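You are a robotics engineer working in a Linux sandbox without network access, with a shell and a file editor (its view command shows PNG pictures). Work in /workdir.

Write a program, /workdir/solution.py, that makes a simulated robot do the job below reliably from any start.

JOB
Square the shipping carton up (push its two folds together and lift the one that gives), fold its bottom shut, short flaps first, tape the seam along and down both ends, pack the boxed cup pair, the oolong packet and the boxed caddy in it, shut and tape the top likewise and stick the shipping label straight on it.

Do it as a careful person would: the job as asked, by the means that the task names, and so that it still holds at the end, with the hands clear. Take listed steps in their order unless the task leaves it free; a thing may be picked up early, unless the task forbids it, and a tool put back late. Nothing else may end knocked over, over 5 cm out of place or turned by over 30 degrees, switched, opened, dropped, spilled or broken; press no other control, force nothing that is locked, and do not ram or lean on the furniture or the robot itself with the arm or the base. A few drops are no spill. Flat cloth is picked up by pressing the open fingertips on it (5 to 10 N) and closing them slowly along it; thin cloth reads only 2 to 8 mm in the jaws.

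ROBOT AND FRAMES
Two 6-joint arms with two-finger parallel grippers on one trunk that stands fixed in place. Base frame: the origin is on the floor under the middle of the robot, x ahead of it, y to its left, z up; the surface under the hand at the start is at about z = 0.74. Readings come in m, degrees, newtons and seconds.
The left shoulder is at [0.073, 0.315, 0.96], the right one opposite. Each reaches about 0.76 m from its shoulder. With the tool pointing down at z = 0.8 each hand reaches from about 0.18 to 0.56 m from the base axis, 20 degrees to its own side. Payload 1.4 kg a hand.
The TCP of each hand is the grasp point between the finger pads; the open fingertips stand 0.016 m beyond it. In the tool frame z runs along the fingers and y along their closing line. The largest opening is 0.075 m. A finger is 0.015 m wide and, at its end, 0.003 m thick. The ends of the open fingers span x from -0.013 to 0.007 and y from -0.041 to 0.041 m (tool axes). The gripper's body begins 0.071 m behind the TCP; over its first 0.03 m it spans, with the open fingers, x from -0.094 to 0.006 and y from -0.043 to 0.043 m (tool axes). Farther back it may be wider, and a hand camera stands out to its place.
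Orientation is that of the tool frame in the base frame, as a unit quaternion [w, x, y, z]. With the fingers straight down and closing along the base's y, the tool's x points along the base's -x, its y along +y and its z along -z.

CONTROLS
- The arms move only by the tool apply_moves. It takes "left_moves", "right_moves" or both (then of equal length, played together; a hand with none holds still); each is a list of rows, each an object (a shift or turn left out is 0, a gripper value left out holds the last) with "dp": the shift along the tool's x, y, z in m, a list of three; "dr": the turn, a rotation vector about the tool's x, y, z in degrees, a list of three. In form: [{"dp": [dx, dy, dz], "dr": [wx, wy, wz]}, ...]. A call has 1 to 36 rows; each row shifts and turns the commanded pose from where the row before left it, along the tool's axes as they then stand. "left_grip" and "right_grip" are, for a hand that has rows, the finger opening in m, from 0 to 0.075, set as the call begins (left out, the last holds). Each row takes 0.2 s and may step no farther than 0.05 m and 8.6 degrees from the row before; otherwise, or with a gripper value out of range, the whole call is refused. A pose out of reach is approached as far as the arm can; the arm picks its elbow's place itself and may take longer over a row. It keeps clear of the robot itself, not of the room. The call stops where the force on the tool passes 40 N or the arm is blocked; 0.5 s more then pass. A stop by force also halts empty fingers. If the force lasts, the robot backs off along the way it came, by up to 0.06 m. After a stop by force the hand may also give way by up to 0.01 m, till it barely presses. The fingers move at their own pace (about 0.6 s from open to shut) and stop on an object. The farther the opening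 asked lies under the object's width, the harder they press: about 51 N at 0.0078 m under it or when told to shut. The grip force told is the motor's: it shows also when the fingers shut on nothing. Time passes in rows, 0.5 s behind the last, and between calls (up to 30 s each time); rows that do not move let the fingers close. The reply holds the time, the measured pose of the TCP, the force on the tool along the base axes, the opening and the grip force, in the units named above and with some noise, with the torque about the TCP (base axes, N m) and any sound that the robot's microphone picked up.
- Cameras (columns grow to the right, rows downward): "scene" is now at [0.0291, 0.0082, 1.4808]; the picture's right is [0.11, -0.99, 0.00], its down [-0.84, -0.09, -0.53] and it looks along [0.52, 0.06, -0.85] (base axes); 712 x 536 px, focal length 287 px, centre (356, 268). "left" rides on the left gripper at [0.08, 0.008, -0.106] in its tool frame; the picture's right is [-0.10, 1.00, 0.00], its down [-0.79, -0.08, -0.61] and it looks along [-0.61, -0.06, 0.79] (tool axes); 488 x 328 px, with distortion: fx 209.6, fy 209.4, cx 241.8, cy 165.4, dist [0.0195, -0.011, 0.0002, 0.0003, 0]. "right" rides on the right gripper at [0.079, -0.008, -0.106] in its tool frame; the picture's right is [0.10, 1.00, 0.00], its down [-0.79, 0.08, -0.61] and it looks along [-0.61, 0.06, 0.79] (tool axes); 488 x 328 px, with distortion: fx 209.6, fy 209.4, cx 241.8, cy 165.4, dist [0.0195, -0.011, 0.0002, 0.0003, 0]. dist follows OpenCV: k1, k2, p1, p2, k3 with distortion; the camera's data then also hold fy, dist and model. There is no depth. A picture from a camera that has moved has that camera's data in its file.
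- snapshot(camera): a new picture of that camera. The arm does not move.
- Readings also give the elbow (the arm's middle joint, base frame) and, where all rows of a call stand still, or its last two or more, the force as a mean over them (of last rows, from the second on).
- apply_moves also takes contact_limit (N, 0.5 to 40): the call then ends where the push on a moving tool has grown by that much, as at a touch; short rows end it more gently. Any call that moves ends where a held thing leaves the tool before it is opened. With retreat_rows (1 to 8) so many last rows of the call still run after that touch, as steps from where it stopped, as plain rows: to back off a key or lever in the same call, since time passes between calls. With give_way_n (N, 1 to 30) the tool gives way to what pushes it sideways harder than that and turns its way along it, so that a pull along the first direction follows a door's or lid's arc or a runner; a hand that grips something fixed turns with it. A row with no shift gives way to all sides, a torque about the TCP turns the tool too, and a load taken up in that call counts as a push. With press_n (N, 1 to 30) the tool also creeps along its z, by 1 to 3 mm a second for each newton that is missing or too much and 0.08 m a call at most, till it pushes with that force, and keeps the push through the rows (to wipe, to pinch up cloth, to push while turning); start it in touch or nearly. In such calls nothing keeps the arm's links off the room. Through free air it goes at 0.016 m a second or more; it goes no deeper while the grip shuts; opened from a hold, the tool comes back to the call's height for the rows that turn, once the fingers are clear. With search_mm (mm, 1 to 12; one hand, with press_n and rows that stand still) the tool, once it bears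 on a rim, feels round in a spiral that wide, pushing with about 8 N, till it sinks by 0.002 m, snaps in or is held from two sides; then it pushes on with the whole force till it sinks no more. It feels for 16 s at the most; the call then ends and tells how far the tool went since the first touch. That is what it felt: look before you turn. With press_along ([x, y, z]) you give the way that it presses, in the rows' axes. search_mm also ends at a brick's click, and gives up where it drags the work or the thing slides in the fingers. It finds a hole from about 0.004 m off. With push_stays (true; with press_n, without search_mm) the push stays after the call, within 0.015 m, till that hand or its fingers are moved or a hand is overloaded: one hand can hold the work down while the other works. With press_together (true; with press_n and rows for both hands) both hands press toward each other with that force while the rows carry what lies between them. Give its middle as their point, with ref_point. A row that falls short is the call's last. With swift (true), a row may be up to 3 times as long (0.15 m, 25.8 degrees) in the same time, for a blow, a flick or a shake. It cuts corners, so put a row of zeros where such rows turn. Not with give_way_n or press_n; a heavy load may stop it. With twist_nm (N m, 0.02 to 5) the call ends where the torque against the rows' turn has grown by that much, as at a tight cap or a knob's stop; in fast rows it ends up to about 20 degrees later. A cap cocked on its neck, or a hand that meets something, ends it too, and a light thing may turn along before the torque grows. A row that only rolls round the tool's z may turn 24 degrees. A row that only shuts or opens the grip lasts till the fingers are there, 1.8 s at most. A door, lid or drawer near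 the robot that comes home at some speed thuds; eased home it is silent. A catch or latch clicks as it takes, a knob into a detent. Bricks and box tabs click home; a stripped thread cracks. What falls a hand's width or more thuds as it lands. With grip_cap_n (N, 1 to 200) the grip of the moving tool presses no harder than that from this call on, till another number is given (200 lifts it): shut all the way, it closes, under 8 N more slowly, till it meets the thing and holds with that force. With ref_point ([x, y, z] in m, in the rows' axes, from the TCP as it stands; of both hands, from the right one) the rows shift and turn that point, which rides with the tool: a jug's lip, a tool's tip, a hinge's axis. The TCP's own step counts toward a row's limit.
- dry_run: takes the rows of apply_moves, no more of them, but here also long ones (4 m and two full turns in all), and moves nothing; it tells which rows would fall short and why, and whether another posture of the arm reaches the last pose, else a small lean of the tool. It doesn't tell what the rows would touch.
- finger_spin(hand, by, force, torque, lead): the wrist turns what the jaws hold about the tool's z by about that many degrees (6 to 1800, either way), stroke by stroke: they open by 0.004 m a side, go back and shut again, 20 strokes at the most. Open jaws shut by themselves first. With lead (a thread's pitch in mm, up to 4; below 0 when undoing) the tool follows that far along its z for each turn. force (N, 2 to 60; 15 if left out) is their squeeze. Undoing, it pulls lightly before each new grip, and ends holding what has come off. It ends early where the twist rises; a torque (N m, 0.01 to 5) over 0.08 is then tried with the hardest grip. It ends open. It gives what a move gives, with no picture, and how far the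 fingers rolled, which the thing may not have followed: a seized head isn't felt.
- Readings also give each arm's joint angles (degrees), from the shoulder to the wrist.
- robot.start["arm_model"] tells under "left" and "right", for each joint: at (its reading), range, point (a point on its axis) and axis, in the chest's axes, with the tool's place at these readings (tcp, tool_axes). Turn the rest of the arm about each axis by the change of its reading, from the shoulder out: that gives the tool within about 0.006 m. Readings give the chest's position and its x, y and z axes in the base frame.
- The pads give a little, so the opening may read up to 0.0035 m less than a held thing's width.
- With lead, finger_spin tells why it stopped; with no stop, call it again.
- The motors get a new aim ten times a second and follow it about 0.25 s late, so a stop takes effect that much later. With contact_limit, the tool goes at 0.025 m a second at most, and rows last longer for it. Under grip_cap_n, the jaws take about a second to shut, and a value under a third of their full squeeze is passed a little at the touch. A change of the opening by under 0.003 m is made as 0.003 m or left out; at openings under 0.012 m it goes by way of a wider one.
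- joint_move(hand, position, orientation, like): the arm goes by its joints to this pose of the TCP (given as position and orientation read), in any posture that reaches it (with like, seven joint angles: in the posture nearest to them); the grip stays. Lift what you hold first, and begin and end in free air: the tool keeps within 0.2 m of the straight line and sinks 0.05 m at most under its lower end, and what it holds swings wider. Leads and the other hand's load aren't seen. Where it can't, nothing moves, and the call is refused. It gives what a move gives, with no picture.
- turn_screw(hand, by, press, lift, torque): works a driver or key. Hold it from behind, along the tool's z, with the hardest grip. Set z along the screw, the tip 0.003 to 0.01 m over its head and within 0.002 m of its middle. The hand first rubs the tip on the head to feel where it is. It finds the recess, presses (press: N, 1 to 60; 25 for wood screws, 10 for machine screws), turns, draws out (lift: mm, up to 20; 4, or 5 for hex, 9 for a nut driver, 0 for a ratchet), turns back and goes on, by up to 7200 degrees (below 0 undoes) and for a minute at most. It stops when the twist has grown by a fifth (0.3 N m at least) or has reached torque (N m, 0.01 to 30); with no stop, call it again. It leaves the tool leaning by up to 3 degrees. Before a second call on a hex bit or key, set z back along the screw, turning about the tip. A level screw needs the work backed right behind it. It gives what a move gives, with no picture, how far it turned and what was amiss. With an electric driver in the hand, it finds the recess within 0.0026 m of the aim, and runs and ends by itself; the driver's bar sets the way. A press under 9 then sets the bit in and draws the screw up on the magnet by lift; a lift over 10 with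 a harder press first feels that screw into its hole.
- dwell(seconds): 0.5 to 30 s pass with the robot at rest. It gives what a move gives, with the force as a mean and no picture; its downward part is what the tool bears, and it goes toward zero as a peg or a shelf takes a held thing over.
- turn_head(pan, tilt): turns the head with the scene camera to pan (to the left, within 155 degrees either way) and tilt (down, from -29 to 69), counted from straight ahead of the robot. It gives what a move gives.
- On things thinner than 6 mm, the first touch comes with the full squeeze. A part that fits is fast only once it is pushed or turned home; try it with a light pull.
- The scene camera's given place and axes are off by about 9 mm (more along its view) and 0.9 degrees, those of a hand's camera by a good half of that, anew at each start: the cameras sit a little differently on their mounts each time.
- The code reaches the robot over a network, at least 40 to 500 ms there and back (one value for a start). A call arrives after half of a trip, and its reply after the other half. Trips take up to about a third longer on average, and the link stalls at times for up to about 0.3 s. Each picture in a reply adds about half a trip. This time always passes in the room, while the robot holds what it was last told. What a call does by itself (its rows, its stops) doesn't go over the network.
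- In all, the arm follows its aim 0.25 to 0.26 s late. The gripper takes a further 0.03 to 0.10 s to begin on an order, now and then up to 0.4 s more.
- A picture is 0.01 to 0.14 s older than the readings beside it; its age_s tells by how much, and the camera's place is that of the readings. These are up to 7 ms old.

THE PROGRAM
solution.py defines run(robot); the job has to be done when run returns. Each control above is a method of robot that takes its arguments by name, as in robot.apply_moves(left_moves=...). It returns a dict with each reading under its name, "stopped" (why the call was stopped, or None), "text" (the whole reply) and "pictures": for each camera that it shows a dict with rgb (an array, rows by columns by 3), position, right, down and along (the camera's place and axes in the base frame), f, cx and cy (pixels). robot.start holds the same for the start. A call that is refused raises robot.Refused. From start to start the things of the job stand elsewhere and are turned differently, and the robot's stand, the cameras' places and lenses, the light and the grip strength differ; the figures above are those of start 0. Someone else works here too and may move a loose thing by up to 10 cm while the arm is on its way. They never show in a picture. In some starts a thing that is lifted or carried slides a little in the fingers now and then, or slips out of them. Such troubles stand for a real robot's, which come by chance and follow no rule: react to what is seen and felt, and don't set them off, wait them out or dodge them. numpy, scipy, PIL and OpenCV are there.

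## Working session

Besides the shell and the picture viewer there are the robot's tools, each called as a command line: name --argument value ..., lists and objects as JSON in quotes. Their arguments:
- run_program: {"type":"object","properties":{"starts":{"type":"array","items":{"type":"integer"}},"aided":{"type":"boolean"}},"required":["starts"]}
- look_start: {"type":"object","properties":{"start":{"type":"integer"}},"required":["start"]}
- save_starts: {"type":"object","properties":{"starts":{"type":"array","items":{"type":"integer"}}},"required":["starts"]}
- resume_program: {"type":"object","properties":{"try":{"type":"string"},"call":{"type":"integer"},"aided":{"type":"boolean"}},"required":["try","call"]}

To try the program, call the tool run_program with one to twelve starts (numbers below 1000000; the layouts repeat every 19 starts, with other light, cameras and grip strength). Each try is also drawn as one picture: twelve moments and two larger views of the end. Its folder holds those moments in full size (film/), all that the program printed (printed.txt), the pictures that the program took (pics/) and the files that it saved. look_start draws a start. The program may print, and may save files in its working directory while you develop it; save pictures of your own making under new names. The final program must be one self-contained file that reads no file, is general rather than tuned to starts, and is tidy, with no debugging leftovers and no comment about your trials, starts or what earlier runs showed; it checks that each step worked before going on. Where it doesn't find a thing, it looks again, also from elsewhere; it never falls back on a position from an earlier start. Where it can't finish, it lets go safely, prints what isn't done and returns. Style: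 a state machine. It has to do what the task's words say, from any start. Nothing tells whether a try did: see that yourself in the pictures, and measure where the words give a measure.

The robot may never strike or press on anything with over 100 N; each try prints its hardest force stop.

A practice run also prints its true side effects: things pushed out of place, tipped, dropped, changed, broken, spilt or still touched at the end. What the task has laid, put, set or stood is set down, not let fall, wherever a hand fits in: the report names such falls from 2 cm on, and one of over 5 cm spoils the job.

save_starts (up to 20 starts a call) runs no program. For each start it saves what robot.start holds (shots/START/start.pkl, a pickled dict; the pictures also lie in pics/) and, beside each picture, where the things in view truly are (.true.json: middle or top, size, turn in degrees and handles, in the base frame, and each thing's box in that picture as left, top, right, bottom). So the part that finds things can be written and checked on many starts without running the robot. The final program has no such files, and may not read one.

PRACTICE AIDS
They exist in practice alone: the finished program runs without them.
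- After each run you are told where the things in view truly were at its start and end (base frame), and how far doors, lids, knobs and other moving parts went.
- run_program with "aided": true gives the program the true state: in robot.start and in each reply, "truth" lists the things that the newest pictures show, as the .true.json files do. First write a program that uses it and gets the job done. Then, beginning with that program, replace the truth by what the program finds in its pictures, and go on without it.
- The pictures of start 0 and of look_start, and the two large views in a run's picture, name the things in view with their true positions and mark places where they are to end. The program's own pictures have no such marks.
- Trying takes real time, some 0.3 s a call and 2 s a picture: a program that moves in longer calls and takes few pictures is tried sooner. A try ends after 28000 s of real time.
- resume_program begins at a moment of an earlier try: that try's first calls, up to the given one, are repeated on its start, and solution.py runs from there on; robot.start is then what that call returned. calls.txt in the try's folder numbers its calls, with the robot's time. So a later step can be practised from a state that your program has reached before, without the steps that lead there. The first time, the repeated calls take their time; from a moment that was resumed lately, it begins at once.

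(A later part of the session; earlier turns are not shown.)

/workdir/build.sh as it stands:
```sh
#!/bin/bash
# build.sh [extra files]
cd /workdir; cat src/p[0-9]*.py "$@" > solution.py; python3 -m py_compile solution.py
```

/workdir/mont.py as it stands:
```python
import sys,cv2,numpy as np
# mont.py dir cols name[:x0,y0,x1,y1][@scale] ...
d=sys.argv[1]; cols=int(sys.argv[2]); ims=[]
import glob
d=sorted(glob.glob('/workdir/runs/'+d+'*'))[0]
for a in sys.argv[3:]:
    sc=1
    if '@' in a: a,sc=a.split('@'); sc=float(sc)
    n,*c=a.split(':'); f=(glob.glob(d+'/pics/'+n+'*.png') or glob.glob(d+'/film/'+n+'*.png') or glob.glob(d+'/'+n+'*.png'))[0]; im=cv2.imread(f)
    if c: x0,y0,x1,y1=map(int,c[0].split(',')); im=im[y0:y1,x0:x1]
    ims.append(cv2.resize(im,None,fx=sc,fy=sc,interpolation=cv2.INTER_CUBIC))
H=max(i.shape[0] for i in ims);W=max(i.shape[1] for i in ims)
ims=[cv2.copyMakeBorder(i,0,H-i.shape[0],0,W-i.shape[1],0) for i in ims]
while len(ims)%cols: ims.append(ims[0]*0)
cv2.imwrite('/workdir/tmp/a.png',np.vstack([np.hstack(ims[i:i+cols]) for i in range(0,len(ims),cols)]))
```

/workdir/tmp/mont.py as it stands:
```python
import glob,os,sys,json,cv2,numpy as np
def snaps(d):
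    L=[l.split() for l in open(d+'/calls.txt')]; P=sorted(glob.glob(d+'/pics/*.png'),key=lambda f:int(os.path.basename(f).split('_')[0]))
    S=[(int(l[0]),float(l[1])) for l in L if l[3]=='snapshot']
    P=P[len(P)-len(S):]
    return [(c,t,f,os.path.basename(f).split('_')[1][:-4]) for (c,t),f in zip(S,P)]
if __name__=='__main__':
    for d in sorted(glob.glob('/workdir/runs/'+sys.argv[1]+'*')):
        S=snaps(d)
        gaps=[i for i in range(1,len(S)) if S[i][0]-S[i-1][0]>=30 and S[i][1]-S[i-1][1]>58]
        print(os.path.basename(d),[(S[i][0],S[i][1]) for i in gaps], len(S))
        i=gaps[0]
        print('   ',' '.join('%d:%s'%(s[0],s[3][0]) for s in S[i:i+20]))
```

View /workdir/tmp/c.png

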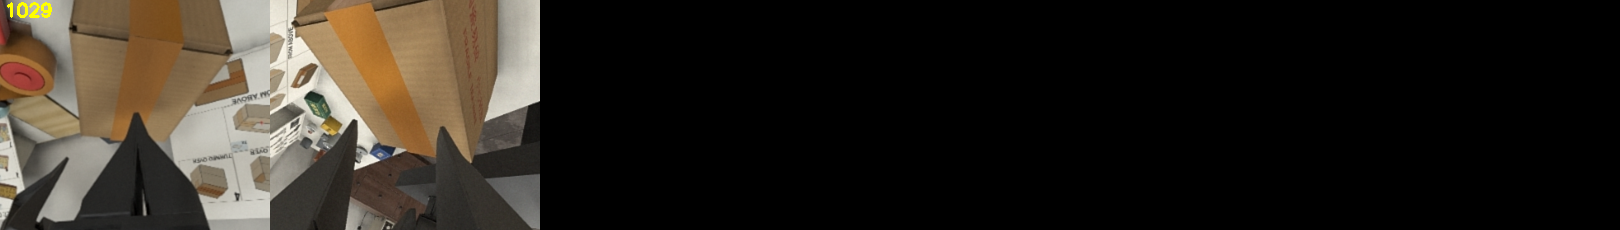

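View /workdir/tmp/a.png

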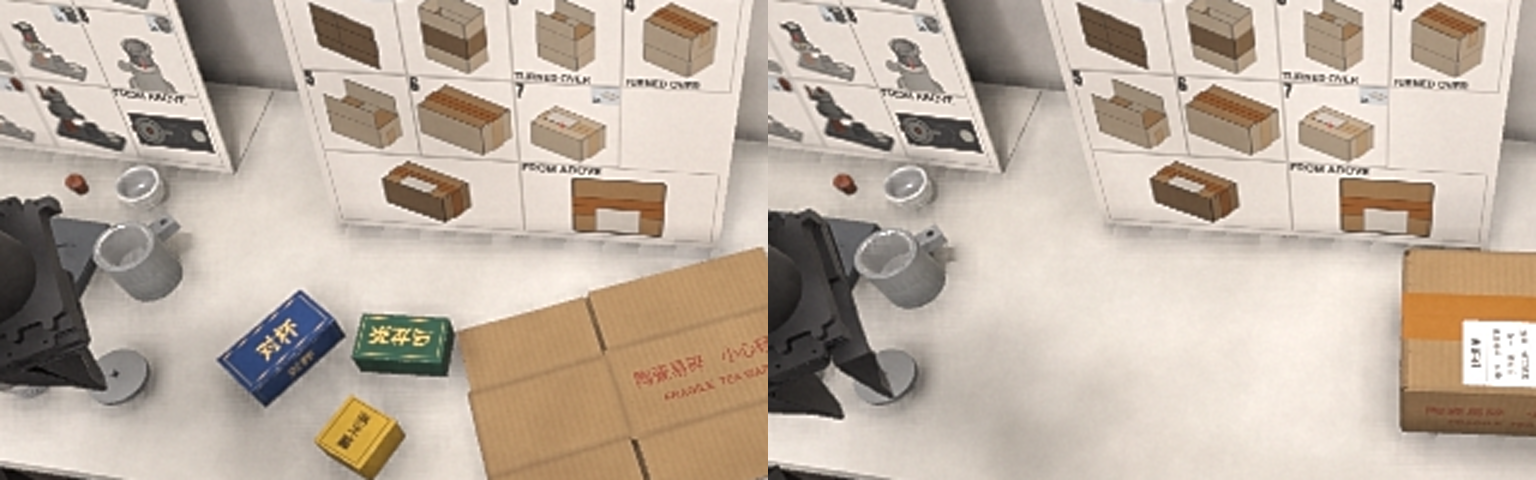

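```bash
cd /workdir && python3 - <<'E'
import sys; sys.path.insert(0,'/workdir/tmp')
from mont import *
S=[s for s in snaps('/workdir/runs/107_start1034') if s[3][0]=='s']
pick=[s for s in S if s[0] in (2,58,87,97,100,108,111,118,121,129,132,139,142,156,166,212,257,307,446,490,503,514,527,538,551,561,575,586)]
ims=[]
for s in pick:
    im=cv2.resize(cv2.imread(s[2])[190:290,120:235],None,fx=2,fy=2,interpolation=cv2.INTER_CUBIC); cv2.putText(im,str(s[0]),(4,16),0,.6,(0,0,255),2); ims.append(im)
while len(ims)%7: ims.append(ims[0]*0)
cv2.imwrite('/workdir/tmp/a.png',np.vstack([np.hstack(ims[i:i+7]) for i in range(0,len(ims),7)]))
E
cat tmp/mall.txt | wc -l
```

```text
0
```

View /workdir/tmp/a.png

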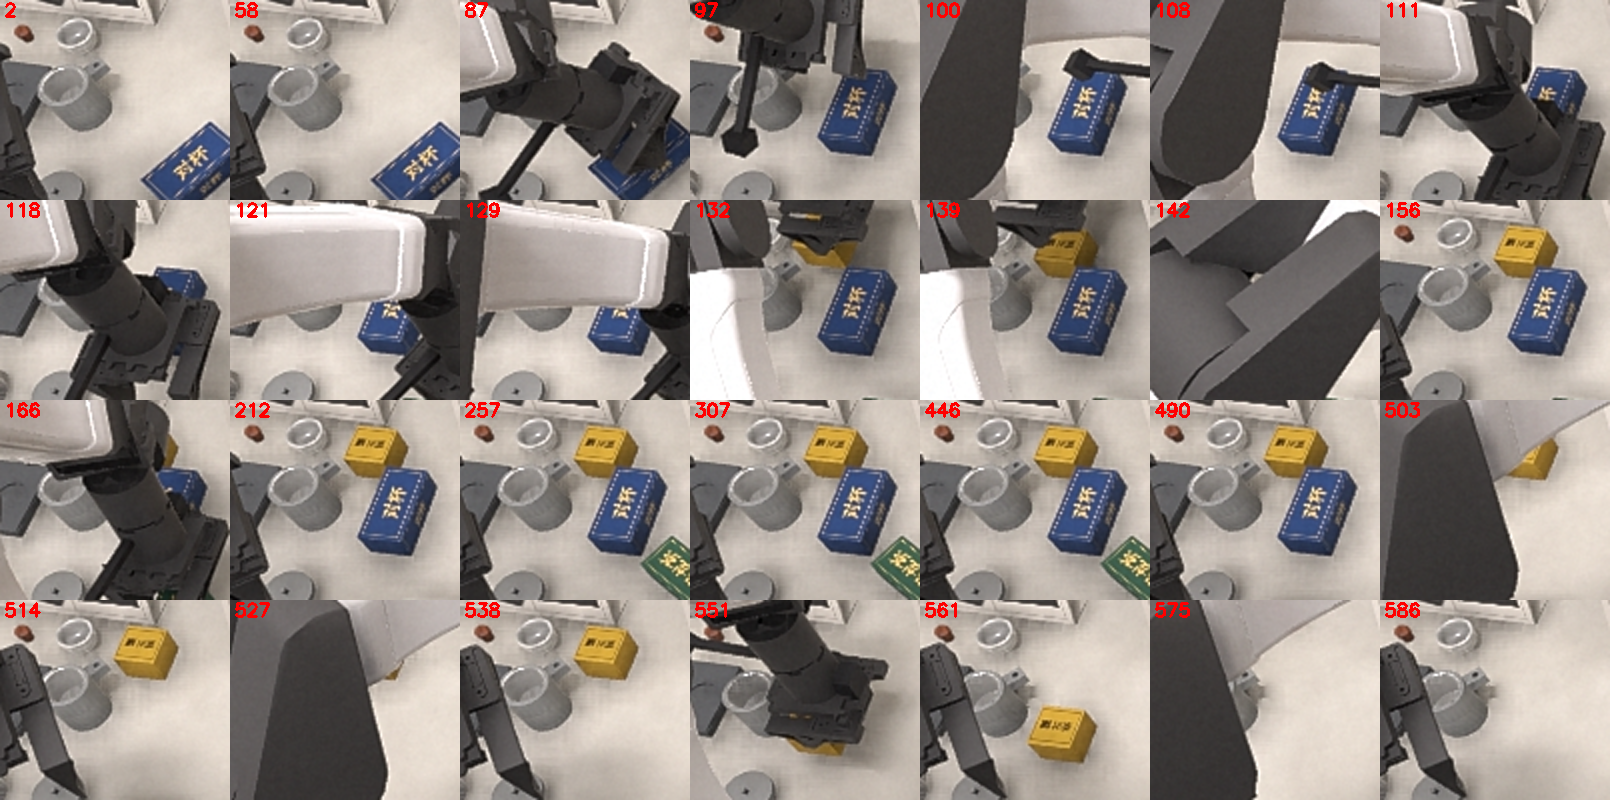

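```bash
cd /workdir && for i in $(seq 100); do [ -s tmp/mall.txt ] && break; sleep 5; done; for k in 0 1 2 3 4 5 6 8 9 10 11 12 13 14 15 16 17 18; do a=$(sed 's/calls [0-9]*s/calls/' tmp/old/m$k.txt); b=$(sed 's/calls [0-9]*s/calls/' tmp/m$k.txt); if [ "$a" == "$b" ]; then echo "$k same"; else echo "OLD $a" | cut -c1-600; echo "NEW $b" | cut -c1-600; fi; done; tail -3 tmp/rt2.txt | cut -c1-400
```

```text
0 same
1 same
2 same
3 same
4 same
5 same
6 same
8 same
9 same
10 same
11 same
12 same
13 same
OLD 14 [gun 43,-37,-36] [air] [ket] > sq(38,13,8)1.0 <l(36,20,8)0.9 fo(36,10,8)1.3 [gun 44,-32,-36] > ta(41,-3,55)0.8 > <l(34,13,0)1.3 <l(38,19,10)1.3 pa(38,18,0)0.4 pa(38,18,0)1.0 pa(38,18,0)0.3 [ddy] pa(38,18,0)1.0 > fo(41,16,16)1.3 > ta(41,-3,50)1.1 > la(41,3,5)1.3 [gun 51,-23,1] | 499 calls label/peel_lab/r/room:-1
NEW 14 [gun 43,-37,-36] [air] [ket] > sq(38,13,8)1.0 <l(36,20,8)0.9 fo(36,10,8)1.3 [gun 44,-32,-36] > ta(41,-3,55)0.8 > <l(34,13,0)1.3 <l(38,19,10)1.3 pa(38,18,0)0.4 pa(38,18,0)1.0 pa(38,18,0)0.3 [ddy] pa(38,18,0)1.0 > fo(41,16,16)1.3 > ta(41,-3,50)1.1 > la(41,3,5)1.3 [gun 51,-23,1] | 500 calls label/peel_lab/r/room:-1
15 same
16 same
17 same
18 same
(0.36, 0.15, 45) [air] > <l(44,15,0)1.3 fo(42,10,8)1.3 > ta(45,-3,60)1.1 > <l(51,-3,10)1.3 <l(53,4,10)1.3 [air] pa(41,16,-10)0.9 pa(41,16,-10)0.9 pa(41,16,-10)0.3 [drag ddy]  [ddy] pa(41,16,-10)0.9 > fo(44,12,8)1.3 > ta(45,-5,55)1.1 > la(45,-2,5)1.3 [gun 62,-29,-1] {('label', 'peel_lab', 'r', 'room'): -1}
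(0.45, 0.17, -30) [ket] > <l(45,16,0)1.3 fo(42,10,8)1.3 > ta(45,-3,60)1.1 > <l(51,-3,10)1.3 <l(56,7,0)1.3 [ket] pa(41,16,-10)0.9 pa(41,16,-10)0.5 pa(41,16,-10)0.3 [drag ddy]  [ddy] pa(41,16,-10)0.9 > fo(44,12,8)1.3 > ta(45,-5,55)1.1 > la(45,-2,5)1.3 [gun 62,-29,-1] {('label', 'peel_lab', 'r', 'room'): -1}
(0.4, 0.2, 0) [air] > <l(42,16,0)1.3 fo(42,10,8)1.3 > ta(45,-3,60)1.1 > <l(51,-3,10)1.3 <l(53,4,10)1.3 [air] pa(41,16,-10)0.9 pa(41,16,-10)0.9 pa(41,16,-10)0.3 [drag ddy]  [ddy] pa(41,16,-10)0.9 > fo(44,12,8)1.3 > ta(45,-5,55)1.1 > la(45,-2,5)1.3 [gun 62,-29,-1] {('label', 'peel_lab', 'r', 'room'): -1}
```

```bash
cd /workdir && ./build.sh && cp solution.py keep/v3.py && md5sum solution.py && diff keep/v2.py keep/v3.py
```

```text
a1c7a31b8c2d3edc089936b879555022  solution.py
259a260,264
> def fold_gap(balls):
>     """For the balls that cover an arm: how far its hand is from its own upper arm."""
>     return ball_gap(balls[11:], balls[:4])
> 
> 
476c481
<             return min(room.gap(spheres), BODY.gap(spheres[5:]), ball_gap(spheres, other) - .01, own)
---
>             return min(room.gap(spheres), BODY.gap(spheres[5:]), ball_gap(spheres, other) - .01, fold_gap(spheres) + .006, own)
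1566c1571
<             ease = min(ease, margin / 6, room.gap(groups[-1]) / .02, BODY.gap(groups[-1][5:]) / .012)
---
>             ease = min(ease, margin / 6, room.gap(groups[-1]) / .02, BODY.gap(groups[-1][5:]) / .012, fold_gap(groups[-1]) / .006)
1798,1799c1803,1804
<         """Views of a place from the head and from both sides."""
<         poses = {}
---
>         """Views of a place from the head and from both sides; after repeated setbacks, from somewhat other sides."""
>         poses, azimuth = {}, azimuth - 15 * (self.troubles >= 2)
```

run_program --starts '[1031,1036,1037,1038,1039,1040,1041,1042,1043,1044,1045,1046]'

```text
start 1031: the program ran to its end; ended at 2221 s after 974 calls; force stops 0; side effects: none; picture: runs/112_start1031/film.png
truly, at the start (base frame, m): shipping carton middle [0.485, 0.125, 0.742], turned -90.0 degrees; boxed cup pair middle [0.399, 0.315, 0.759], turned -71.0 degrees; shipping carton inside top [0.443, 0.125, 0.813], turned -90.0 degrees; oolong packet middle [0.572, 0.315, 0.757], turned -108.0 degrees; boxed caddy middle [0.662, 0.374, 0.76], turned 99.0 degrees; shipping label middle [0.678, -0.285, 0.815], turned -90.0 degrees; shipping carton back bottom flap middle [0.401, -0.015, 0.751], turned to 0.0 degrees (shut 90.0, open 0.0); shipping carton front bottom flap middle [0.401, 0.125, 0.742], turned to 0.0 degrees (shut 90.0, open 0.0); shipping carton left bottom flap middle [0.405, 0.155, 0.748], turned to 0.0 degrees (shut 90.0, open 0.0); shipping carton back wall middle [0.485, -0.015, 0.751], turned to 178.0 degrees (shut 90.0, open 0.0); millstone lid middle [0.395, 0.56, 0.752], turned 90.0 degrees; infuser basket middle [0.385, 0.65, 0.758], turned 90.0 degrees; shipping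 carton left wall middle [0.485, 0.155, 0.748], turned to 2.0 degrees (shut 90.0, open 0.0); shipping carton back top flap middle [0.569, -0.015, 0.751], turned to 0.0 degrees (shut 90.0, open 0.0); crank handle middle [0.385, 0.729, 0.77], turned 90.0 degrees; red tape gun middle [0.479, -0.24, 0.769], turned 0.0 degrees
truly, at the end (base frame, m): shipping carton middle [0.477, 0.152, 0.79], turned -99.0 degrees; boxed cup pair middle [0.412, 0.206, 0.766], turned -99.0 degrees; oolong packet middle [0.412, 0.206, 0.802], turned -101.0 degrees; boxed caddy middle [0.664, 0.377, 0.76], turned 99.0 degrees; shipping label middle [0.678, -0.285, 0.815], turned -90.0 degrees; tasting cup middle [0.29, -0.45, 0.754], turned 90.0 degrees; tasting cup middle [0.29, -0.53, 0.754], turned 90.0 degrees; tasting cup middle [0.37, -0.45, 0.754], turned 90.0 degrees; shipping carton back top flap middle [0.336, 0.176, 0.874], turned to 0.9 degrees (shut 90.0, open 0.0); shipping carton left top flap middle [0.422, 0.264, 0.87], turned to 1.0 degrees (shut 90.0, open 0.0); tasting cup middle [0.37, -0.53, 0.754], turned 90.0 degrees; shipping carton back wall middle [0.335, 0.176, 0.79], turned to 90.1 degrees (shut 90.0, open 0.0); shipping carton left wall middle [0.422, 0.265, 0.79], turned to 89.9 degrees (shut 90.0, open 0.0); tasting cup middle [0.45, -0.45, 0.754], turned 90.0 degrees; millstone lid middle [0.395, 0.56, 0.752], turned 90.0 degrees; tasting cup middle [0.45, -0.53, 0.754], turned 90.0 degrees
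truly, parts that move: shipping carton back bottom flap turns from 90 (shut) to 0 (open) degrees: 0 at the start, -0.8 to 90.3 on the way, 89.9 at the end; shipping carton front bottom flap turns from 90 (shut) to 0 (open) degrees: 0 at the start, 0 to 90.3 on the way, 90 at the end; shipping carton left bottom flap turns from 90 (shut) to 0 (open) degrees: 0 at the start, 0 to 106 on the way, 89.7 at the end; shipping carton back wall turns from 90 (shut) to 0 (open) degrees: 178 at the start, 45 to 178 on the way, 90.1 at the end; shipping carton left wall turns from 90 (shut) to 0 (open) degrees: 2 at the start, 2 to 135 on the way, 89.9 at the end; shipping carton back top flap turns from 90 (shut) to 0 (open) degrees: 0 at the start, 0 to 9.7 on the way, 0.9 at the end; shipping carton left top flap turns from 90 (shut) to 0 (open) degrees: 0 at the start, 0 to 2.6 on the way, 1 at the end; shipping carton front top flap turns from 90 (shut) to 0 (open) degrees: 0 at the start, -6.9 to 1.3 on the way, 0.9 at the end
packing: the boxed caddy is not where it was
packing: the boxed caddy is not in the hand
packing: the boxed caddy is not in the hand
packing: the boxed caddy is not in the hand
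packing: the boxed caddy is not in the hand
packing: the boxed caddy is not in the hand
packing: the boxed caddy is not in the hand
packing: the boxed caddy is not in the hand
packing: the boxed caddy is not in the hand
packing: the boxed caddy is not in the hand
packing: the boxed caddy is not in the hand
packing: the boxed caddy is not in the hand
packing: the boxed caddy is not in the hand
packing: the boxed caddy is not in the hand
not done: packing, folding the top, taping the top, labelling, putting the tape gun back

start 1036: the program ran to its end; ended at 1954 s after 912 calls; force stops 0; side effects: none; picture: runs/112_start1036/film.png
truly, at the start (base frame, m): shipping carton middle [0.485, 0.075, 0.742], turned -90.0 degrees; boxed cup pair middle [0.584, 0.243, 0.759], turned -38.0 degrees; shipping carton inside top [0.443, 0.075, 0.813], turned -90.0 degrees; oolong packet middle [0.469, 0.321, 0.757], turned 71.0 degrees; boxed caddy middle [0.639, 0.344, 0.76], turned -95.0 degrees; shipping label middle [0.678, -0.335, 0.815], turned -90.0 degrees; shipping carton back bottom flap middle [0.401, -0.065, 0.751], turned to 0.0 degrees (shut 90.0, open 0.0); shipping carton left bottom flap middle [0.405, 0.105, 0.748], turned to 0.0 degrees (shut 90.0, open 0.0); shipping carton front bottom flap middle [0.401, 0.075, 0.742], turned to 0.0 degrees (shut 90.0, open 0.0); shipping carton back wall middle [0.485, -0.065, 0.751], turned to 178.0 degrees (shut 90.0, open 0.0); shipping carton left wall middle [0.485, 0.105, 0.748], turned to 2.0 degrees (shut 90.0, open 0.0); millstone lid middle [0.395, 0.51, 0.752], turned 90.0 degrees; shipping carton back top flap middle [0.569, -0.065, 0.751], turned to 0.0 degrees (shut 90.0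, open 0.0); shipping carton left top flap middle [0.565, 0.105, 0.748], turned to 0.0 degrees (shut 90.0, open 0.0); red tape gun middle [0.479, -0.29, 0.769], turned 0.0 degrees; shipping carton front top flap middle [0.569, 0.075, 0.742], turned to 0.0 degrees (shut 90.0, open 0.0)
truly, at the end (base frame, m): shipping carton middle [0.512, -0.063, 0.79], turned -84.0 degrees; shipping label middle [0.402, -0.073, 0.84], turned 7.0 degrees; tasting cup middle [0.29, -0.5, 0.754], turned 90.0 degrees; tasting cup middle [0.37, -0.5, 0.754], turned 90.0 degrees; tasting cup middle [0.29, -0.58, 0.754], turned 90.0 degrees; millstone lid middle [0.395, 0.51, 0.752], turned 90.0 degrees; tasting cup middle [0.37, -0.58, 0.754], turned 90.0 degrees; tasting cup middle [0.45, -0.5, 0.754], turned 90.0 degrees; infuser basket middle [0.385, 0.6, 0.758], turned 90.0 degrees; tasting cup middle [0.45, -0.58, 0.754], turned 90.0 degrees; red tape gun middle [0.48, -0.293, 0.769], turned -2.0 degrees; shipping carton right wall middle [0.451, -0.171, 0.79], turned to 90.0 degrees (shut 90.0, open 0.0); shipping carton right top flap middle [0.447, -0.136, 0.834], turned to 89.8 degrees (shut 90.0, open 0.0); shipping carton back top flap middle [0.405, -0.074, 0.838], turned to 90.1 degrees (shut 90.0, open 0.0); shipping carton back wall middle [0.369, -0.077, 0.79], turned to 90.0 degrees (shut 90.0, open 0.0); millstone bowl middle [0.525, 0.524, 0.771], turned -30.0 degrees
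truly, parts that move: shipping carton back bottom flap turns from 90 (shut) to 0 (open) degrees: 0 at the start, 0 to 90.3 on the way, 90 at the end; shipping carton left bottom flap turns from 90 (shut) to 0 (open) degrees: 0 at the start, 0 to 105.5 on the way, 89.7 at the end; shipping carton front bottom flap turns from 90 (shut) to 0 (open) degrees: 0 at the start, 0 to 90.3 on the way, 90 at the end; shipping carton back wall turns from 90 (shut) to 0 (open) degrees: 178 at the start, 45 to 178 on the way, 90 at the end; shipping carton left wall turns from 90 (shut) to 0 (open) degrees: 2 at the start, 2 to 135 on the way, 90 at the end; shipping carton back top flap turns from 90 (shut) to 0 (open) degrees: 0 at the start, -0.1 to 90.3 on the way, 90.1 at the end; shipping carton left top flap turns from 90 (shut) to 0 (open) degrees: 0 at the start, 0 to 101.4 on the way, 89.8 at the end; shipping carton front top flap turns from 90 (shut) to 0 (open) degrees: 0 at the start, -3.7 to 90.3 on the way, 90.1 at the end
packing: the boxed cup pair is not where it was
the carton is packed, taped and labelled

start 1037: the program ran to its end; ended at 1488 s after 781 calls; force stops 0; side effects: none; picture: runs/112_start1037/film.png
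truly, at the start (base frame, m): shipping carton middle [0.373, 0.114, 0.742], turned -89.0 degrees; boxed cup pair middle [0.375, 0.378, 0.759], turned 131.0 degrees; shipping carton inside top [0.331, 0.113, 0.813], turned -89.0 degrees; oolong packet middle [0.57, 0.375, 0.757], turned -46.0 degrees; boxed caddy middle [0.366, 0.268, 0.76], turned -126.0 degrees; shipping label middle [0.583, -0.34, 0.815], turned -87.0 degrees; shipping carton back bottom flap middle [0.293, -0.028, 0.751], turned to 0.0 degrees (shut 90.0, open 0.0); shipping carton back wall middle [0.376, -0.026, 0.751], turned to 178.0 degrees (shut 90.0, open 0.0); shipping carton left bottom flap middle [0.293, 0.142, 0.748], turned to 0.0 degrees (shut 90.0, open 0.0); shipping carton front bottom flap middle [0.29, 0.112, 0.742], turned to 0.0 degrees (shut 90.0, open 0.0); shipping carton left wall middle [0.373, 0.144, 0.748], turned to 2.0 degrees (shut 90.0, open 0.0); shipping carton back top flap middle [0.46, -0.024, 0.751], turned to 0.0 degrees (shut 90.0, open 0.0); shipping carton left top flap middle [0.453, 0.146, 0.748], turned to 0.0 degrees (shut 90.0, open 0.0); red tape gun middle [0.378, -0.23, 0.769], turned 1.0 degrees; shipping carton front top flap middle [0.457, 0.116, 0.742], turned to 0.0 degrees (shut 90.0, open 0.0); millstone lid middle [0.295, 0.51, 0.752], turned 90.0 degrees
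truly, at the end (base frame, m): shipping carton middle [0.465, -0.023, 0.79], turned -85.0 degrees; shipping label middle [0.358, -0.034, 0.84], turned 4.0 degrees; tasting cup middle [0.19, -0.5, 0.754], turned 90.0 degrees; tasting cup middle [0.27, -0.5, 0.754], turned 90.0 degrees; millstone lid middle [0.295, 0.51, 0.752], turned 90.0 degrees; tasting cup middle [0.35, -0.5, 0.754], turned 90.0 degrees; tasting cup middle [0.19, -0.58, 0.754], turned 90.0 degrees; tasting cup middle [0.27, -0.58, 0.754], turned 90.0 degrees; infuser basket middle [0.285, 0.6, 0.758], turned 90.0 degrees; millstone bowl middle [0.425, 0.524, 0.771], turned -30.0 degrees; tasting cup middle [0.35, -0.58, 0.754], turned 90.0 degrees; red tape gun middle [0.38, -0.228, 0.769], turned 1.0 degrees; little teapot middle [0.439, -0.544, 0.765], turned -82.0 degrees; shipping carton right wall middle [0.402, -0.134, 0.79], turned to 87.3 degrees (shut 90.0, open 0.0); shipping carton right top flap middle [0.398, -0.098, 0.834], turned to 89.8 degrees (shut 90.0, open 0.0); parts holder middle [0.285, 0.725, 0.757], turned -90.0 degrees
truly, parts that move: shipping carton back bottom flap turns from 90 (shut) to 0 (open) degrees: 0 at the start, 0 to 90.3 on the way, 90 at the end; shipping carton back wall turns from 90 (shut) to 0 (open) degrees: 178 at the start, 45 to 178 on the way, 92.7 at the end; shipping carton left bottom flap turns from 90 (shut) to 0 (open) degrees: 0 at the start, 0 to 105.8 on the way, 89.7 at the end; shipping carton front bottom flap turns from 90 (shut) to 0 (open) degrees: 0 at the start, 0 to 90.3 on the way, 90 at the end; shipping carton left wall turns from 90 (shut) to 0 (open) degrees: 2 at the start, 2 to 135 on the way, 87.3 at the end; shipping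 carton back top flap turns from 90 (shut) to 0 (open) degrees: 0 at the start, 0 to 90.3 on the way, 90.1 at the end; shipping carton left top flap turns from 90 (shut) to 0 (open) degrees: 0 at the start, 0 to 101.3 on the way, 89.8 at the end; shipping carton front top flap turns from 90 (shut) to 0 (open) degrees: 0 at the start, -5 to 90.3 on the way, 90.1 at the end
squaring the carton: what the left hand held has slipped out
the carton is packed, taped and labelled

start 1038: the program ran to its end; ended at 1924 s after 927 calls; force stops 0; side effects: none; picture: runs/112_start1038/film.png
truly, at the start (base frame, m): shipping carton middle [0.335, -0.025, 0.742], turned -90.0 degrees; boxed cup pair middle [0.235, 0.18, 0.759], turned -90.0 degrees; shipping carton inside top [0.293, -0.025, 0.813], turned -90.0 degrees; oolong packet middle [0.317, 0.211, 0.757], turned 65.0 degrees; boxed caddy middle [0.458, 0.201, 0.76], turned -139.0 degrees; shipping label middle [0.528, -0.435, 0.815], turned -90.0 degrees; shipping carton back bottom flap middle [0.251, -0.165, 0.751], turned to 0.0 degrees (shut 90.0, open 0.0); shipping carton left wall middle [0.335, 0.005, 0.748], turned to 2.0 degrees (shut 90.0, open 0.0); shipping carton back wall middle [0.335, -0.165, 0.751], turned to 178.0 degrees (shut 90.0, open 0.0); shipping carton left top flap middle [0.415, 0.005, 0.748], turned to 0.0 degrees (shut 90.0, open 0.0); shipping carton front bottom flap middle [0.251, -0.025, 0.742], turned to 0.0 degrees (shut 90.0, open 0.0); shipping carton left bottom flap middle [0.255, 0.005, 0.748], turned to 0.0 degrees (shut 90.0, open 0.0); shipping carton front top flap middle [0.419, -0.025, 0.742], turned to 0.0 degrees (shut 90.0, open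 0.0); millstone bowl middle [0.375, 0.424, 0.771], turned -30.0 degrees; shipping carton back top flap middle [0.419, -0.165, 0.751], turned to 0.0 degrees (shut 90.0, open 0.0); millstone lid middle [0.245, 0.41, 0.752], turned 90.0 degrees
truly, at the end (base frame, m): shipping carton middle [0.441, -0.116, 0.79], turned -85.0 degrees; shipping label middle [0.333, -0.124, 0.84], turned 5.0 degrees; millstone lid middle [0.245, 0.41, 0.752], turned 90.0 degrees; infuser basket middle [0.235, 0.5, 0.758], turned 90.0 degrees; red tape gun middle [0.331, -0.392, 0.769], turned 0.0 degrees; millstone bowl middle [0.375, 0.424, 0.771], turned -30.0 degrees; crank handle middle [0.235, 0.579, 0.77], turned 90.0 degrees; tasting cup middle [0.22, -0.6, 0.754], turned 90.0 degrees; shipping carton right top flap middle [0.374, -0.188, 0.834], turned to 89.8 degrees (shut 90.0, open 0.0); shipping carton right wall middle [0.377, -0.224, 0.79], turned to 89.9 degrees (shut 90.0, open 0.0); tasting cup middle [0.14, -0.6, 0.754], turned 90.0 degrees; tasting cup middle [0.3, -0.6, 0.754], turned 90.0 degrees; parts holder middle [0.235, 0.625, 0.757], turned -90.0 degrees; shipping carton back top flap middle [0.333, -0.125, 0.838], turned to 90.1 degrees (shut 90.0, open 0.0); brewer base middle [0.365, 0.605, 0.749], turned -90.0 degrees; shipping carton back wall middle [0.297, -0.128, 0.79], turned to 90.1 degrees (shut 90.0, open 0.0)
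truly, parts that move: shipping carton back bottom flap turns from 90 (shut) to 0 (open) degrees: 0 at the start, 0 to 90.3 on the way, 90 at the end; shipping carton left wall turns from 90 (shut) to 0 (open) degrees: 2 at the start, 2 to 135 on the way, 89.9 at the end; shipping carton back wall turns from 90 (shut) to 0 (open) degrees: 178 at the start, 45 to 178 on the way, 90.1 at the end; shipping carton left top flap turns from 90 (shut) to 0 (open) degrees: 0 at the start, 0 to 101.3 on the way, 89.8 at the end; shipping carton front bottom flap turns from 90 (shut) to 0 (open) degrees: 0 at the start, 0 to 90.3 on the way, 90 at the end; shipping carton left bottom flap turns from 90 (shut) to 0 (open) degrees: 0 at the start, 0 to 106.2 on the way, 89.7 at the end; shipping carton front top flap turns from 90 (shut) to 0 (open) degrees: 0 at the start, -6.1 to 90.3 on the way, 90.1 at the end; shipping carton back top flap turns from 90 (shut) to 0 (open) degrees: 0 at the start, 0 to 90.3 on the way, 90.1 at the end
squaring the carton: what the left hand held has slipped out
the carton is packed, taped and labelled

start 1039: the program ran to its end; ended at 1655 s after 879 calls; force stops 0; side effects: none; picture: runs/112_start1039/film.png
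truly, at the start (base frame, m): shipping carton middle [0.314, 0.033, 0.742], turned -90.0 degrees; boxed cup pair middle [0.307, 0.403, 0.759], turned -68.0 degrees; shipping carton inside top [0.272, 0.033, 0.813], turned -90.0 degrees; oolong packet middle [0.216, 0.206, 0.757], turned -74.0 degrees; boxed caddy middle [0.419, 0.283, 0.76], turned 53.0 degrees; shipping label middle [0.537, -0.267, 0.815], turned -90.0 degrees; shipping carton back bottom flap middle [0.23, -0.107, 0.751], turned to 0.0 degrees (shut 90.0, open 0.0); shipping carton back wall middle [0.313, -0.107, 0.751], turned to 178.0 degrees (shut 90.0, open 0.0); shipping carton front bottom flap middle [0.23, 0.033, 0.742], turned to 0.0 degrees (shut 90.0, open 0.0); shipping carton left bottom flap middle [0.234, 0.063, 0.748], turned to 0.0 degrees (shut 90.0, open 0.0); shipping carton left wall middle [0.314, 0.063, 0.748], turned to 2.0 degrees (shut 90.0, open 0.0); shipping carton back top flap middle [0.397, -0.107, 0.751], turned to 0.0 degrees (shut 90.0, open 0.0); shipping carton front top flap middle [0.398, 0.033, 0.742], turned to 0.0 degrees (shut 90.0, open 0.0); shipping carton left top flap middle [0.394, 0.063, 0.748], turned to 0.0 degrees (shut 90.0, open 0.0); red tape gun middle [0.323, -0.274, 0.769], turned 2.0 degrees; carton leaflet middle [0.559, 0.095, 0.886], turned -88.0 degrees
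truly, at the end (base frame, m): shipping carton middle [0.41, -0.069, 0.79], turned -86.0 degrees; shipping label middle [0.299, -0.074, 0.84], turned 4.0 degrees; tasting cup middle [0.14, -0.5, 0.754], turned 90.0 degrees; tasting cup middle [0.22, -0.5, 0.754], turned 90.0 degrees; millstone lid middle [0.245, 0.51, 0.752], turned 90.0 degrees; tasting cup middle [0.3, -0.5, 0.754], turned 90.0 degrees; tasting cup middle [0.14, -0.58, 0.754], turned 90.0 degrees; infuser basket middle [0.235, 0.6, 0.758], turned 90.0 degrees; tasting cup middle [0.22, -0.58, 0.754], turned 90.0 degrees; millstone bowl middle [0.375, 0.524, 0.771], turned -30.0 degrees; red tape gun middle [0.324, -0.273, 0.769], turned 1.0 degrees; tasting cup middle [0.3, -0.58, 0.754], turned 90.0 degrees; little teapot middle [0.389, -0.544, 0.765], turned -82.0 degrees; crank handle middle [0.235, 0.679, 0.77], turned 90.0 degrees; shipping carton right wall middle [0.345, -0.175, 0.79], turned to 89.9 degrees (shut 90.0, open 0.0); shipping carton right top flap middle [0.343, -0.139, 0.834], turned to 89.8 degrees (shut 90.0, open 0.0)
truly, parts that move: shipping carton back bottom flap turns from 90 (shut) to 0 (open) degrees: 0 at the start, 0 to 90.3 on the way, 90 at the end; shipping carton back wall turns from 90 (shut) to 0 (open) degrees: 178 at the start, 45 to 178 on the way, 90.1 at the end; shipping carton front bottom flap turns from 90 (shut) to 0 (open) degrees: 0 at the start, 0 to 90.3 on the way, 90 at the end; shipping carton left bottom flap turns from 90 (shut) to 0 (open) degrees: 0 at the start, 0 to 105.2 on the way, 89.6 at the end; shipping carton left wall turns from 90 (shut) to 0 (open) degrees: 2 at the start, 2 to 135 on the way, 89.9 at the end; shipping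 carton back top flap turns from 90 (shut) to 0 (open) degrees: 0 at the start, 0 to 90.3 on the way, 90.2 at the end; shipping carton front top flap turns from 90 (shut) to 0 (open) degrees: 0 at the start, -4.6 to 90.3 on the way, 90.1 at the end; shipping carton left top flap turns from 90 (shut) to 0 (open) degrees: 0 at the start, -1.4 to 101.3 on the way, 89.8 at the end
squaring the carton: the carton is not square
the carton is packed, taped and labelled

start 1040: the program ran to its end; ended at 1458 s after 768 calls; force stops 0; side effects: none; picture: runs/112_start1040/film.png
truly, at the start (base frame, m): shipping carton middle [0.324, 0.212, 0.742], turned -60.0 degrees; boxed cup pair middle [0.287, 0.46, 0.759], turned -79.0 degrees; shipping carton inside top [0.287, 0.191, 0.813], turned -60.0 degrees; oolong packet middle [0.381, 0.47, 0.757], turned 79.0 degrees; boxed caddy middle [0.541, 0.418, 0.76], turned 18.0 degrees; shipping label middle [0.577, -0.243, 0.815], turned -89.0 degrees; shipping carton back bottom flap middle [0.321, 0.049, 0.751], turned to 0.0 degrees (shut 90.0, open 0.0); shipping carton front bottom flap middle [0.251, 0.17, 0.742], turned to 0.0 degrees (shut 90.0, open 0.0); shipping carton back wall middle [0.394, 0.091, 0.751], turned to 178.0 degrees (shut 90.0, open 0.0); shipping carton left bottom flap middle [0.239, 0.198, 0.748], turned to 0.0 degrees (shut 90.0, open 0.0); shipping carton left wall middle [0.309, 0.238, 0.748], turned to 2.0 degrees (shut 90.0, open 0.0); shipping carton left top flap middle [0.378, 0.278, 0.748], turned to 0.0 degrees (shut 90.0, open 0.0); shipping carton front top flap middle [0.396, 0.254, 0.742], turned to 0.0 degrees (shut 90.0, open 0.0); shipping carton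 back top flap middle [0.466, 0.133, 0.751], turned to 0.0 degrees (shut 90.0, open 0.0); red tape gun middle [0.379, -0.19, 0.769], turned 0.0 degrees; millstone lid middle [0.295, 0.61, 0.752], turned 90.0 degrees
truly, at the end (base frame, m): shipping carton middle [0.477, 0.016, 0.79], turned -85.0 degrees; shipping label middle [0.365, 0.006, 0.84], turned 5.0 degrees; tasting cup middle [0.19, -0.4, 0.754], turned 90.0 degrees; tasting cup middle [0.27, -0.4, 0.754], turned 90.0 degrees; tasting cup middle [0.19, -0.48, 0.754], turned 90.0 degrees; tasting cup middle [0.27, -0.48, 0.754], turned 90.0 degrees; tasting cup middle [0.35, -0.4, 0.754], turned 90.0 degrees; tasting cup middle [0.35, -0.48, 0.754], turned 90.0 degrees; millstone lid middle [0.295, 0.61, 0.752], turned 90.0 degrees; little teapot middle [0.439, -0.444, 0.765], turned -82.0 degrees; millstone bowl middle [0.425, 0.624, 0.771], turned -30.0 degrees; little teapot lid middle [0.445, -0.56, 0.754], turned 90.0 degrees; red tape gun middle [0.383, -0.189, 0.769], turned 0.0 degrees; infuser basket middle [0.285, 0.7, 0.758], turned 90.0 degrees; lined presentation box middle [0.28, -0.7, 0.759], turned -90.0 degrees; shipping carton left wall middle [0.396, 0.111, 0.79], turned to 89.9 degrees (shut 90.0, open 0.0)
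truly, parts that move: shipping carton back bottom flap turns from 90 (shut) to 0 (open) degrees: 0 at the start, 0 to 90.3 on the way, 90 at the end; shipping carton front bottom flap turns from 90 (shut) to 0 (open) degrees: 0 at the start, 0 to 90.4 on the way, 90 at the end; shipping carton back wall turns from 90 (shut) to 0 (open) degrees: 178 at the start, 45 to 178 on the way, 90.1 at the end; shipping carton left bottom flap turns from 90 (shut) to 0 (open) degrees: 0 at the start, 0 to 105.9 on the way, 89.7 at the end; shipping carton left wall turns from 90 (shut) to 0 (open) degrees: 2 at the start, 2 to 135 on the way, 89.9 at the end; shipping carton left top flap turns from 90 (shut) to 0 (open) degrees: 0 at the start, 0 to 101.3 on the way, 89.8 at the end; shipping carton front top flap turns from 90 (shut) to 0 (open) degrees: 0 at the start, -5.5 to 90.3 on the way, 90.1 at the end; shipping carton back top flap turns from 90 (shut) to 0 (open) degrees: 0 at the start, 0 to 90.3 on the way, 90.2 at the end
the carton is packed, taped and labelled

start 1041: the program ran to its end; ended at 1509 s after 775 calls; force stops 0; side effects: none; picture: runs/112_start1041/film.png
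truly, at the start (base frame, m): shipping carton middle [0.402, 0.172, 0.742], turned -78.0 degrees; boxed cup pair middle [0.343, 0.381, 0.759], turned 157.0 degrees; shipping carton inside top [0.361, 0.163, 0.813], turned -78.0 degrees; oolong packet middle [0.322, 0.499, 0.757], turned -164.0 degrees; boxed caddy middle [0.521, 0.469, 0.76], turned -132.0 degrees; shipping label middle [0.633, -0.228, 0.815], turned -89.0 degrees; shipping carton back bottom flap middle [0.35, 0.017, 0.751], turned to 0.0 degrees (shut 90.0, open 0.0); shipping carton front bottom flap middle [0.32, 0.154, 0.742], turned to 0.0 degrees (shut 90.0, open 0.0); shipping carton back wall middle [0.432, 0.035, 0.751], turned to 178.0 degrees (shut 90.0, open 0.0); shipping carton left bottom flap middle [0.317, 0.184, 0.748], turned to 0.0 degrees (shut 90.0, open 0.0); shipping carton left wall middle [0.395, 0.201, 0.748], turned to 2.0 degrees (shut 90.0, open 0.0); shipping carton back top flap middle [0.513, 0.053, 0.751], turned to 0.0 degrees (shut 90.0, open 0.0); red tape gun middle [0.427, -0.182, 0.769], turned 2.0 degrees; millstone lid middle [0.345, 0.61, 0.752], turned 90.0 degrees; shipping carton left top flap middle [0.473, 0.218, 0.748], turned to 0.0 degrees (shut 90.0, open 0.0); shipping carton front top flap middle [0.484, 0.19, 0.742], turned to 0.0 degrees (shut 90.0, open 0.0)
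truly, at the end (base frame, m): shipping carton middle [0.499, 0.032, 0.79], turned -85.0 degrees; shipping label middle [0.389, 0.024, 0.84], turned 3.0 degrees; tasting cup middle [0.24, -0.4, 0.754], turned 90.0 degrees; tasting cup middle [0.24, -0.48, 0.754], turned 90.0 degrees; tasting cup middle [0.32, -0.4, 0.754], turned 90.0 degrees; tasting cup middle [0.32, -0.48, 0.754], turned 90.0 degrees; tasting cup middle [0.4, -0.4, 0.754], turned 90.0 degrees; tasting cup middle [0.4, -0.48, 0.754], turned 90.0 degrees; millstone lid middle [0.345, 0.61, 0.752], turned 90.0 degrees; little teapot middle [0.489, -0.444, 0.765], turned -82.0 degrees; shipping carton left wall middle [0.418, 0.127, 0.79], turned to 90.0 degrees (shut 90.0, open 0.0); red tape gun middle [0.428, -0.181, 0.769], turned 2.0 degrees; lined presentation box middle [0.33, -0.7, 0.759], turned -90.0 degrees; millstone bowl middle [0.475, 0.624, 0.771], turned -30.0 degrees; shipping carton left top flap middle [0.421, 0.092, 0.834], turned to 89.8 degrees (shut 90.0, open 0.0); little teapot lid middle [0.495, -0.56, 0.754], turned 90.0 degrees
truly, parts that move: shipping carton back bottom flap turns from 90 (shut) to 0 (open) degrees: 0 at the start, -0.4 to 90.3 on the way, 90 at the end; shipping carton front bottom flap turns from 90 (shut) to 0 (open) degrees: 0 at the start, 0 to 90.4 on the way, 90 at the end; shipping carton back wall turns from 90 (shut) to 0 (open) degrees: 178 at the start, 45 to 178 on the way, 90 at the end; shipping carton left bottom flap turns from 90 (shut) to 0 (open) degrees: 0 at the start, -0.1 to 105.8 on the way, 89.7 at the end; shipping carton left wall turns from 90 (shut) to 0 (open) degrees: 2 at the start, 2 to 135 on the way, 90 at the end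; shipping carton back top flap turns from 90 (shut) to 0 (open) degrees: 0 at the start, 0 to 90.4 on the way, 90.2 at the end; shipping carton left top flap turns from 90 (shut) to 0 (open) degrees: 0 at the start, 0 to 101.4 on the way, 89.8 at the end; shipping carton front top flap turns from 90 (shut) to 0 (open) degrees: 0 at the start, -5.7 to 90.3 on the way, 90.1 at the end
the carton is packed, taped and labelled

start 1042: the program ran to its end; ended at 1524 s after 852 calls; force stops 0; side effects: none; picture: runs/112_start1042/film.png
truly, at the start (base frame, m): shipping carton middle [0.313, 0.048, 0.742], turned -106.0 degrees; boxed cup pair middle [0.254, 0.289, 0.759], turned 83.0 degrees; shipping carton inside top [0.273, 0.06, 0.813], turned -106.0 degrees; oolong packet middle [0.356, 0.345, 0.757], turned 108.0 degrees; boxed caddy middle [0.407, 0.223, 0.76], turned -2.0 degrees; shipping label middle [0.532, -0.317, 0.815], turned -94.0 degrees; infuser basket middle [0.235, 0.6, 0.758], turned 90.0 degrees; crank handle middle [0.235, 0.679, 0.77], turned 90.0 degrees; millstone lid middle [0.245, 0.51, 0.752], turned 90.0 degrees; shipping carton back wall middle [0.275, -0.087, 0.751], turned to 178.0 degrees (shut 90.0, open 0.0); millstone bowl middle [0.375, 0.524, 0.771], turned -30.0 degrees; shipping carton back bottom flap middle [0.195, -0.064, 0.751], turned to 0.0 degrees (shut 90.0, open 0.0); shipping carton front bottom flap middle [0.233, 0.071, 0.742], turned to 0.0 degrees (shut 90.0, open 0.0); shipping carton left wall middle [0.322, 0.077, 0.748], turned to 2.0 degrees (shut 90.0, open 0.0); shipping carton left bottom flap middle [0.245, 0.099, 0.748], turned to 0.0 degrees (shut 90.0, open 0.0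); shipping carton back top flap middle [0.356, -0.109, 0.751], turned to 0.0 degrees (shut 90.0, open 0.0)
truly, at the end (base frame, m): shipping carton middle [0.42, -0.09, 0.79], turned -86.0 degrees; shipping label middle [0.311, -0.097, 0.84], turned 5.0 degrees; tasting cup middle [0.22, -0.5, 0.754], turned 90.0 degrees; tasting cup middle [0.14, -0.5, 0.754], turned 90.0 degrees; millstone lid middle [0.245, 0.51, 0.752], turned 90.0 degrees; tasting cup middle [0.3, -0.5, 0.754], turned 90.0 degrees; red tape gun middle [0.333, -0.293, 0.769], turned -1.0 degrees; tasting cup middle [0.22, -0.58, 0.754], turned 90.0 degrees; millstone bowl middle [0.375, 0.524, 0.771], turned -30.0 degrees; tasting cup middle [0.14, -0.58, 0.754], turned 90.0 degrees; infuser basket middle [0.235, 0.6, 0.758], turned 90.0 degrees; tasting cup middle [0.3, -0.58, 0.754], turned 90.0 degrees; shipping carton right wall middle [0.356, -0.197, 0.79], turned to 90.0 degrees (shut 90.0, open 0.0); shipping carton right top flap middle [0.354, -0.161, 0.834], turned to 89.8 degrees (shut 90.0, open 0.0); little teapot middle [0.389, -0.544, 0.765], turned -81.0 degrees; crank handle middle [0.235, 0.679, 0.77], turned 90.0 degrees
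truly, parts that move: shipping carton back wall turns from 90 (shut) to 0 (open) degrees: 178 at the start, 45 to 178 on the way, 90 at the end; shipping carton back bottom flap turns from 90 (shut) to 0 (open) degrees: 0 at the start, 0 to 90.3 on the way, 90 at the end; shipping carton front bottom flap turns from 90 (shut) to 0 (open) degrees: 0 at the start, 0 to 90.3 on the way, 90 at the end; shipping carton left wall turns from 90 (shut) to 0 (open) degrees: 2 at the start, 2 to 135 on the way, 90 at the end; shipping carton left bottom flap turns from 90 (shut) to 0 (open) degrees: 0 at the start, 0 to 106.2 on the way, 89.7 at the end; shipping carton back top flap turns from 90 (shut) to 0 (open) degrees: 0 at the start, 0 to 90.3 on the way, 90.1 at the end; shipping carton left top flap turns from 90 (shut) to 0 (open) degrees: 0 at the start, 0 to 101.4 on the way, 89.8 at the end; shipping carton front top flap turns from 90 (shut) to 0 (open) degrees: 0 at the start, -5.9 to 90.3 on the way, 90.1 at the end
squaring the carton: what the left hand held has slipped out
the carton is packed, taped and labelled

start 1043: the program ran to its end; ended at 1364 s after 791 calls; force stops 0; side effects: none; picture: runs/112_start1043/film.png
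truly, at the start (base frame, m): shipping carton middle [0.385, 0.075, 0.742], turned -90.0 degrees; boxed cup pair middle [0.258, 0.332, 0.759], turned 117.0 degrees; shipping carton inside top [0.343, 0.075, 0.813], turned -90.0 degrees; oolong packet middle [0.493, 0.249, 0.757], turned 159.0 degrees; boxed caddy middle [0.468, 0.356, 0.76], turned -118.0 degrees; shipping label middle [0.578, -0.335, 0.815], turned -90.0 degrees; infuser basket middle [0.285, 0.6, 0.758], turned 90.0 degrees; crank handle middle [0.285, 0.679, 0.77], turned 90.0 degrees; millstone lid middle [0.295, 0.51, 0.752], turned 90.0 degrees; shipping carton back bottom flap middle [0.301, -0.065, 0.751], turned to 0.0 degrees (shut 90.0, open 0.0); millstone bowl middle [0.425, 0.524, 0.771], turned -30.0 degrees; parts holder middle [0.285, 0.725, 0.757], turned -90.0 degrees; shipping carton back wall middle [0.385, -0.065, 0.751], turned to 178.0 degrees (shut 90.0, open 0.0); shipping carton front bottom flap middle [0.301, 0.075, 0.742], turned to 0.0 degrees (shut 90.0, open 0.0); shipping carton left bottom flap middle [0.305, 0.105, 0.748], turned to 0.0 degrees (shut 90.0, open 0.0); brewer base middle [0.415, 0.705, 0.749], turned -90.0 degrees
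truly, at the end (base frame, m): shipping carton middle [0.474, -0.078, 0.79], turned -86.0 degrees; shipping label middle [0.365, -0.081, 0.84], turned 3.0 degrees; tasting cup middle [0.19, -0.5, 0.754], turned 90.0 degrees; tasting cup middle [0.27, -0.5, 0.754], turned 90.0 degrees; millstone lid middle [0.295, 0.51, 0.752], turned 90.0 degrees; tasting cup middle [0.35, -0.5, 0.754], turned 90.0 degrees; tasting cup middle [0.19, -0.58, 0.754], turned 90.0 degrees; tasting cup middle [0.27, -0.58, 0.754], turned 90.0 degrees; infuser basket middle [0.285, 0.6, 0.758], turned 90.0 degrees; red tape gun middle [0.38, -0.29, 0.769], turned 0.0 degrees; tasting cup middle [0.35, -0.58, 0.754], turned 90.0 degrees; millstone bowl middle [0.425, 0.524, 0.771], turned -30.0 degrees; little teapot middle [0.439, -0.543, 0.765], turned -82.0 degrees; shipping carton right wall middle [0.409, -0.184, 0.79], turned to 90.0 degrees (shut 90.0, open 0.0); shipping carton right top flap middle [0.407, -0.149, 0.834], turned to 89.8 degrees (shut 90.0, open 0.0); shipping carton back top flap middle [0.366, -0.085, 0.838], turned to 90.1 degrees (shut 90.0, open 0.0)
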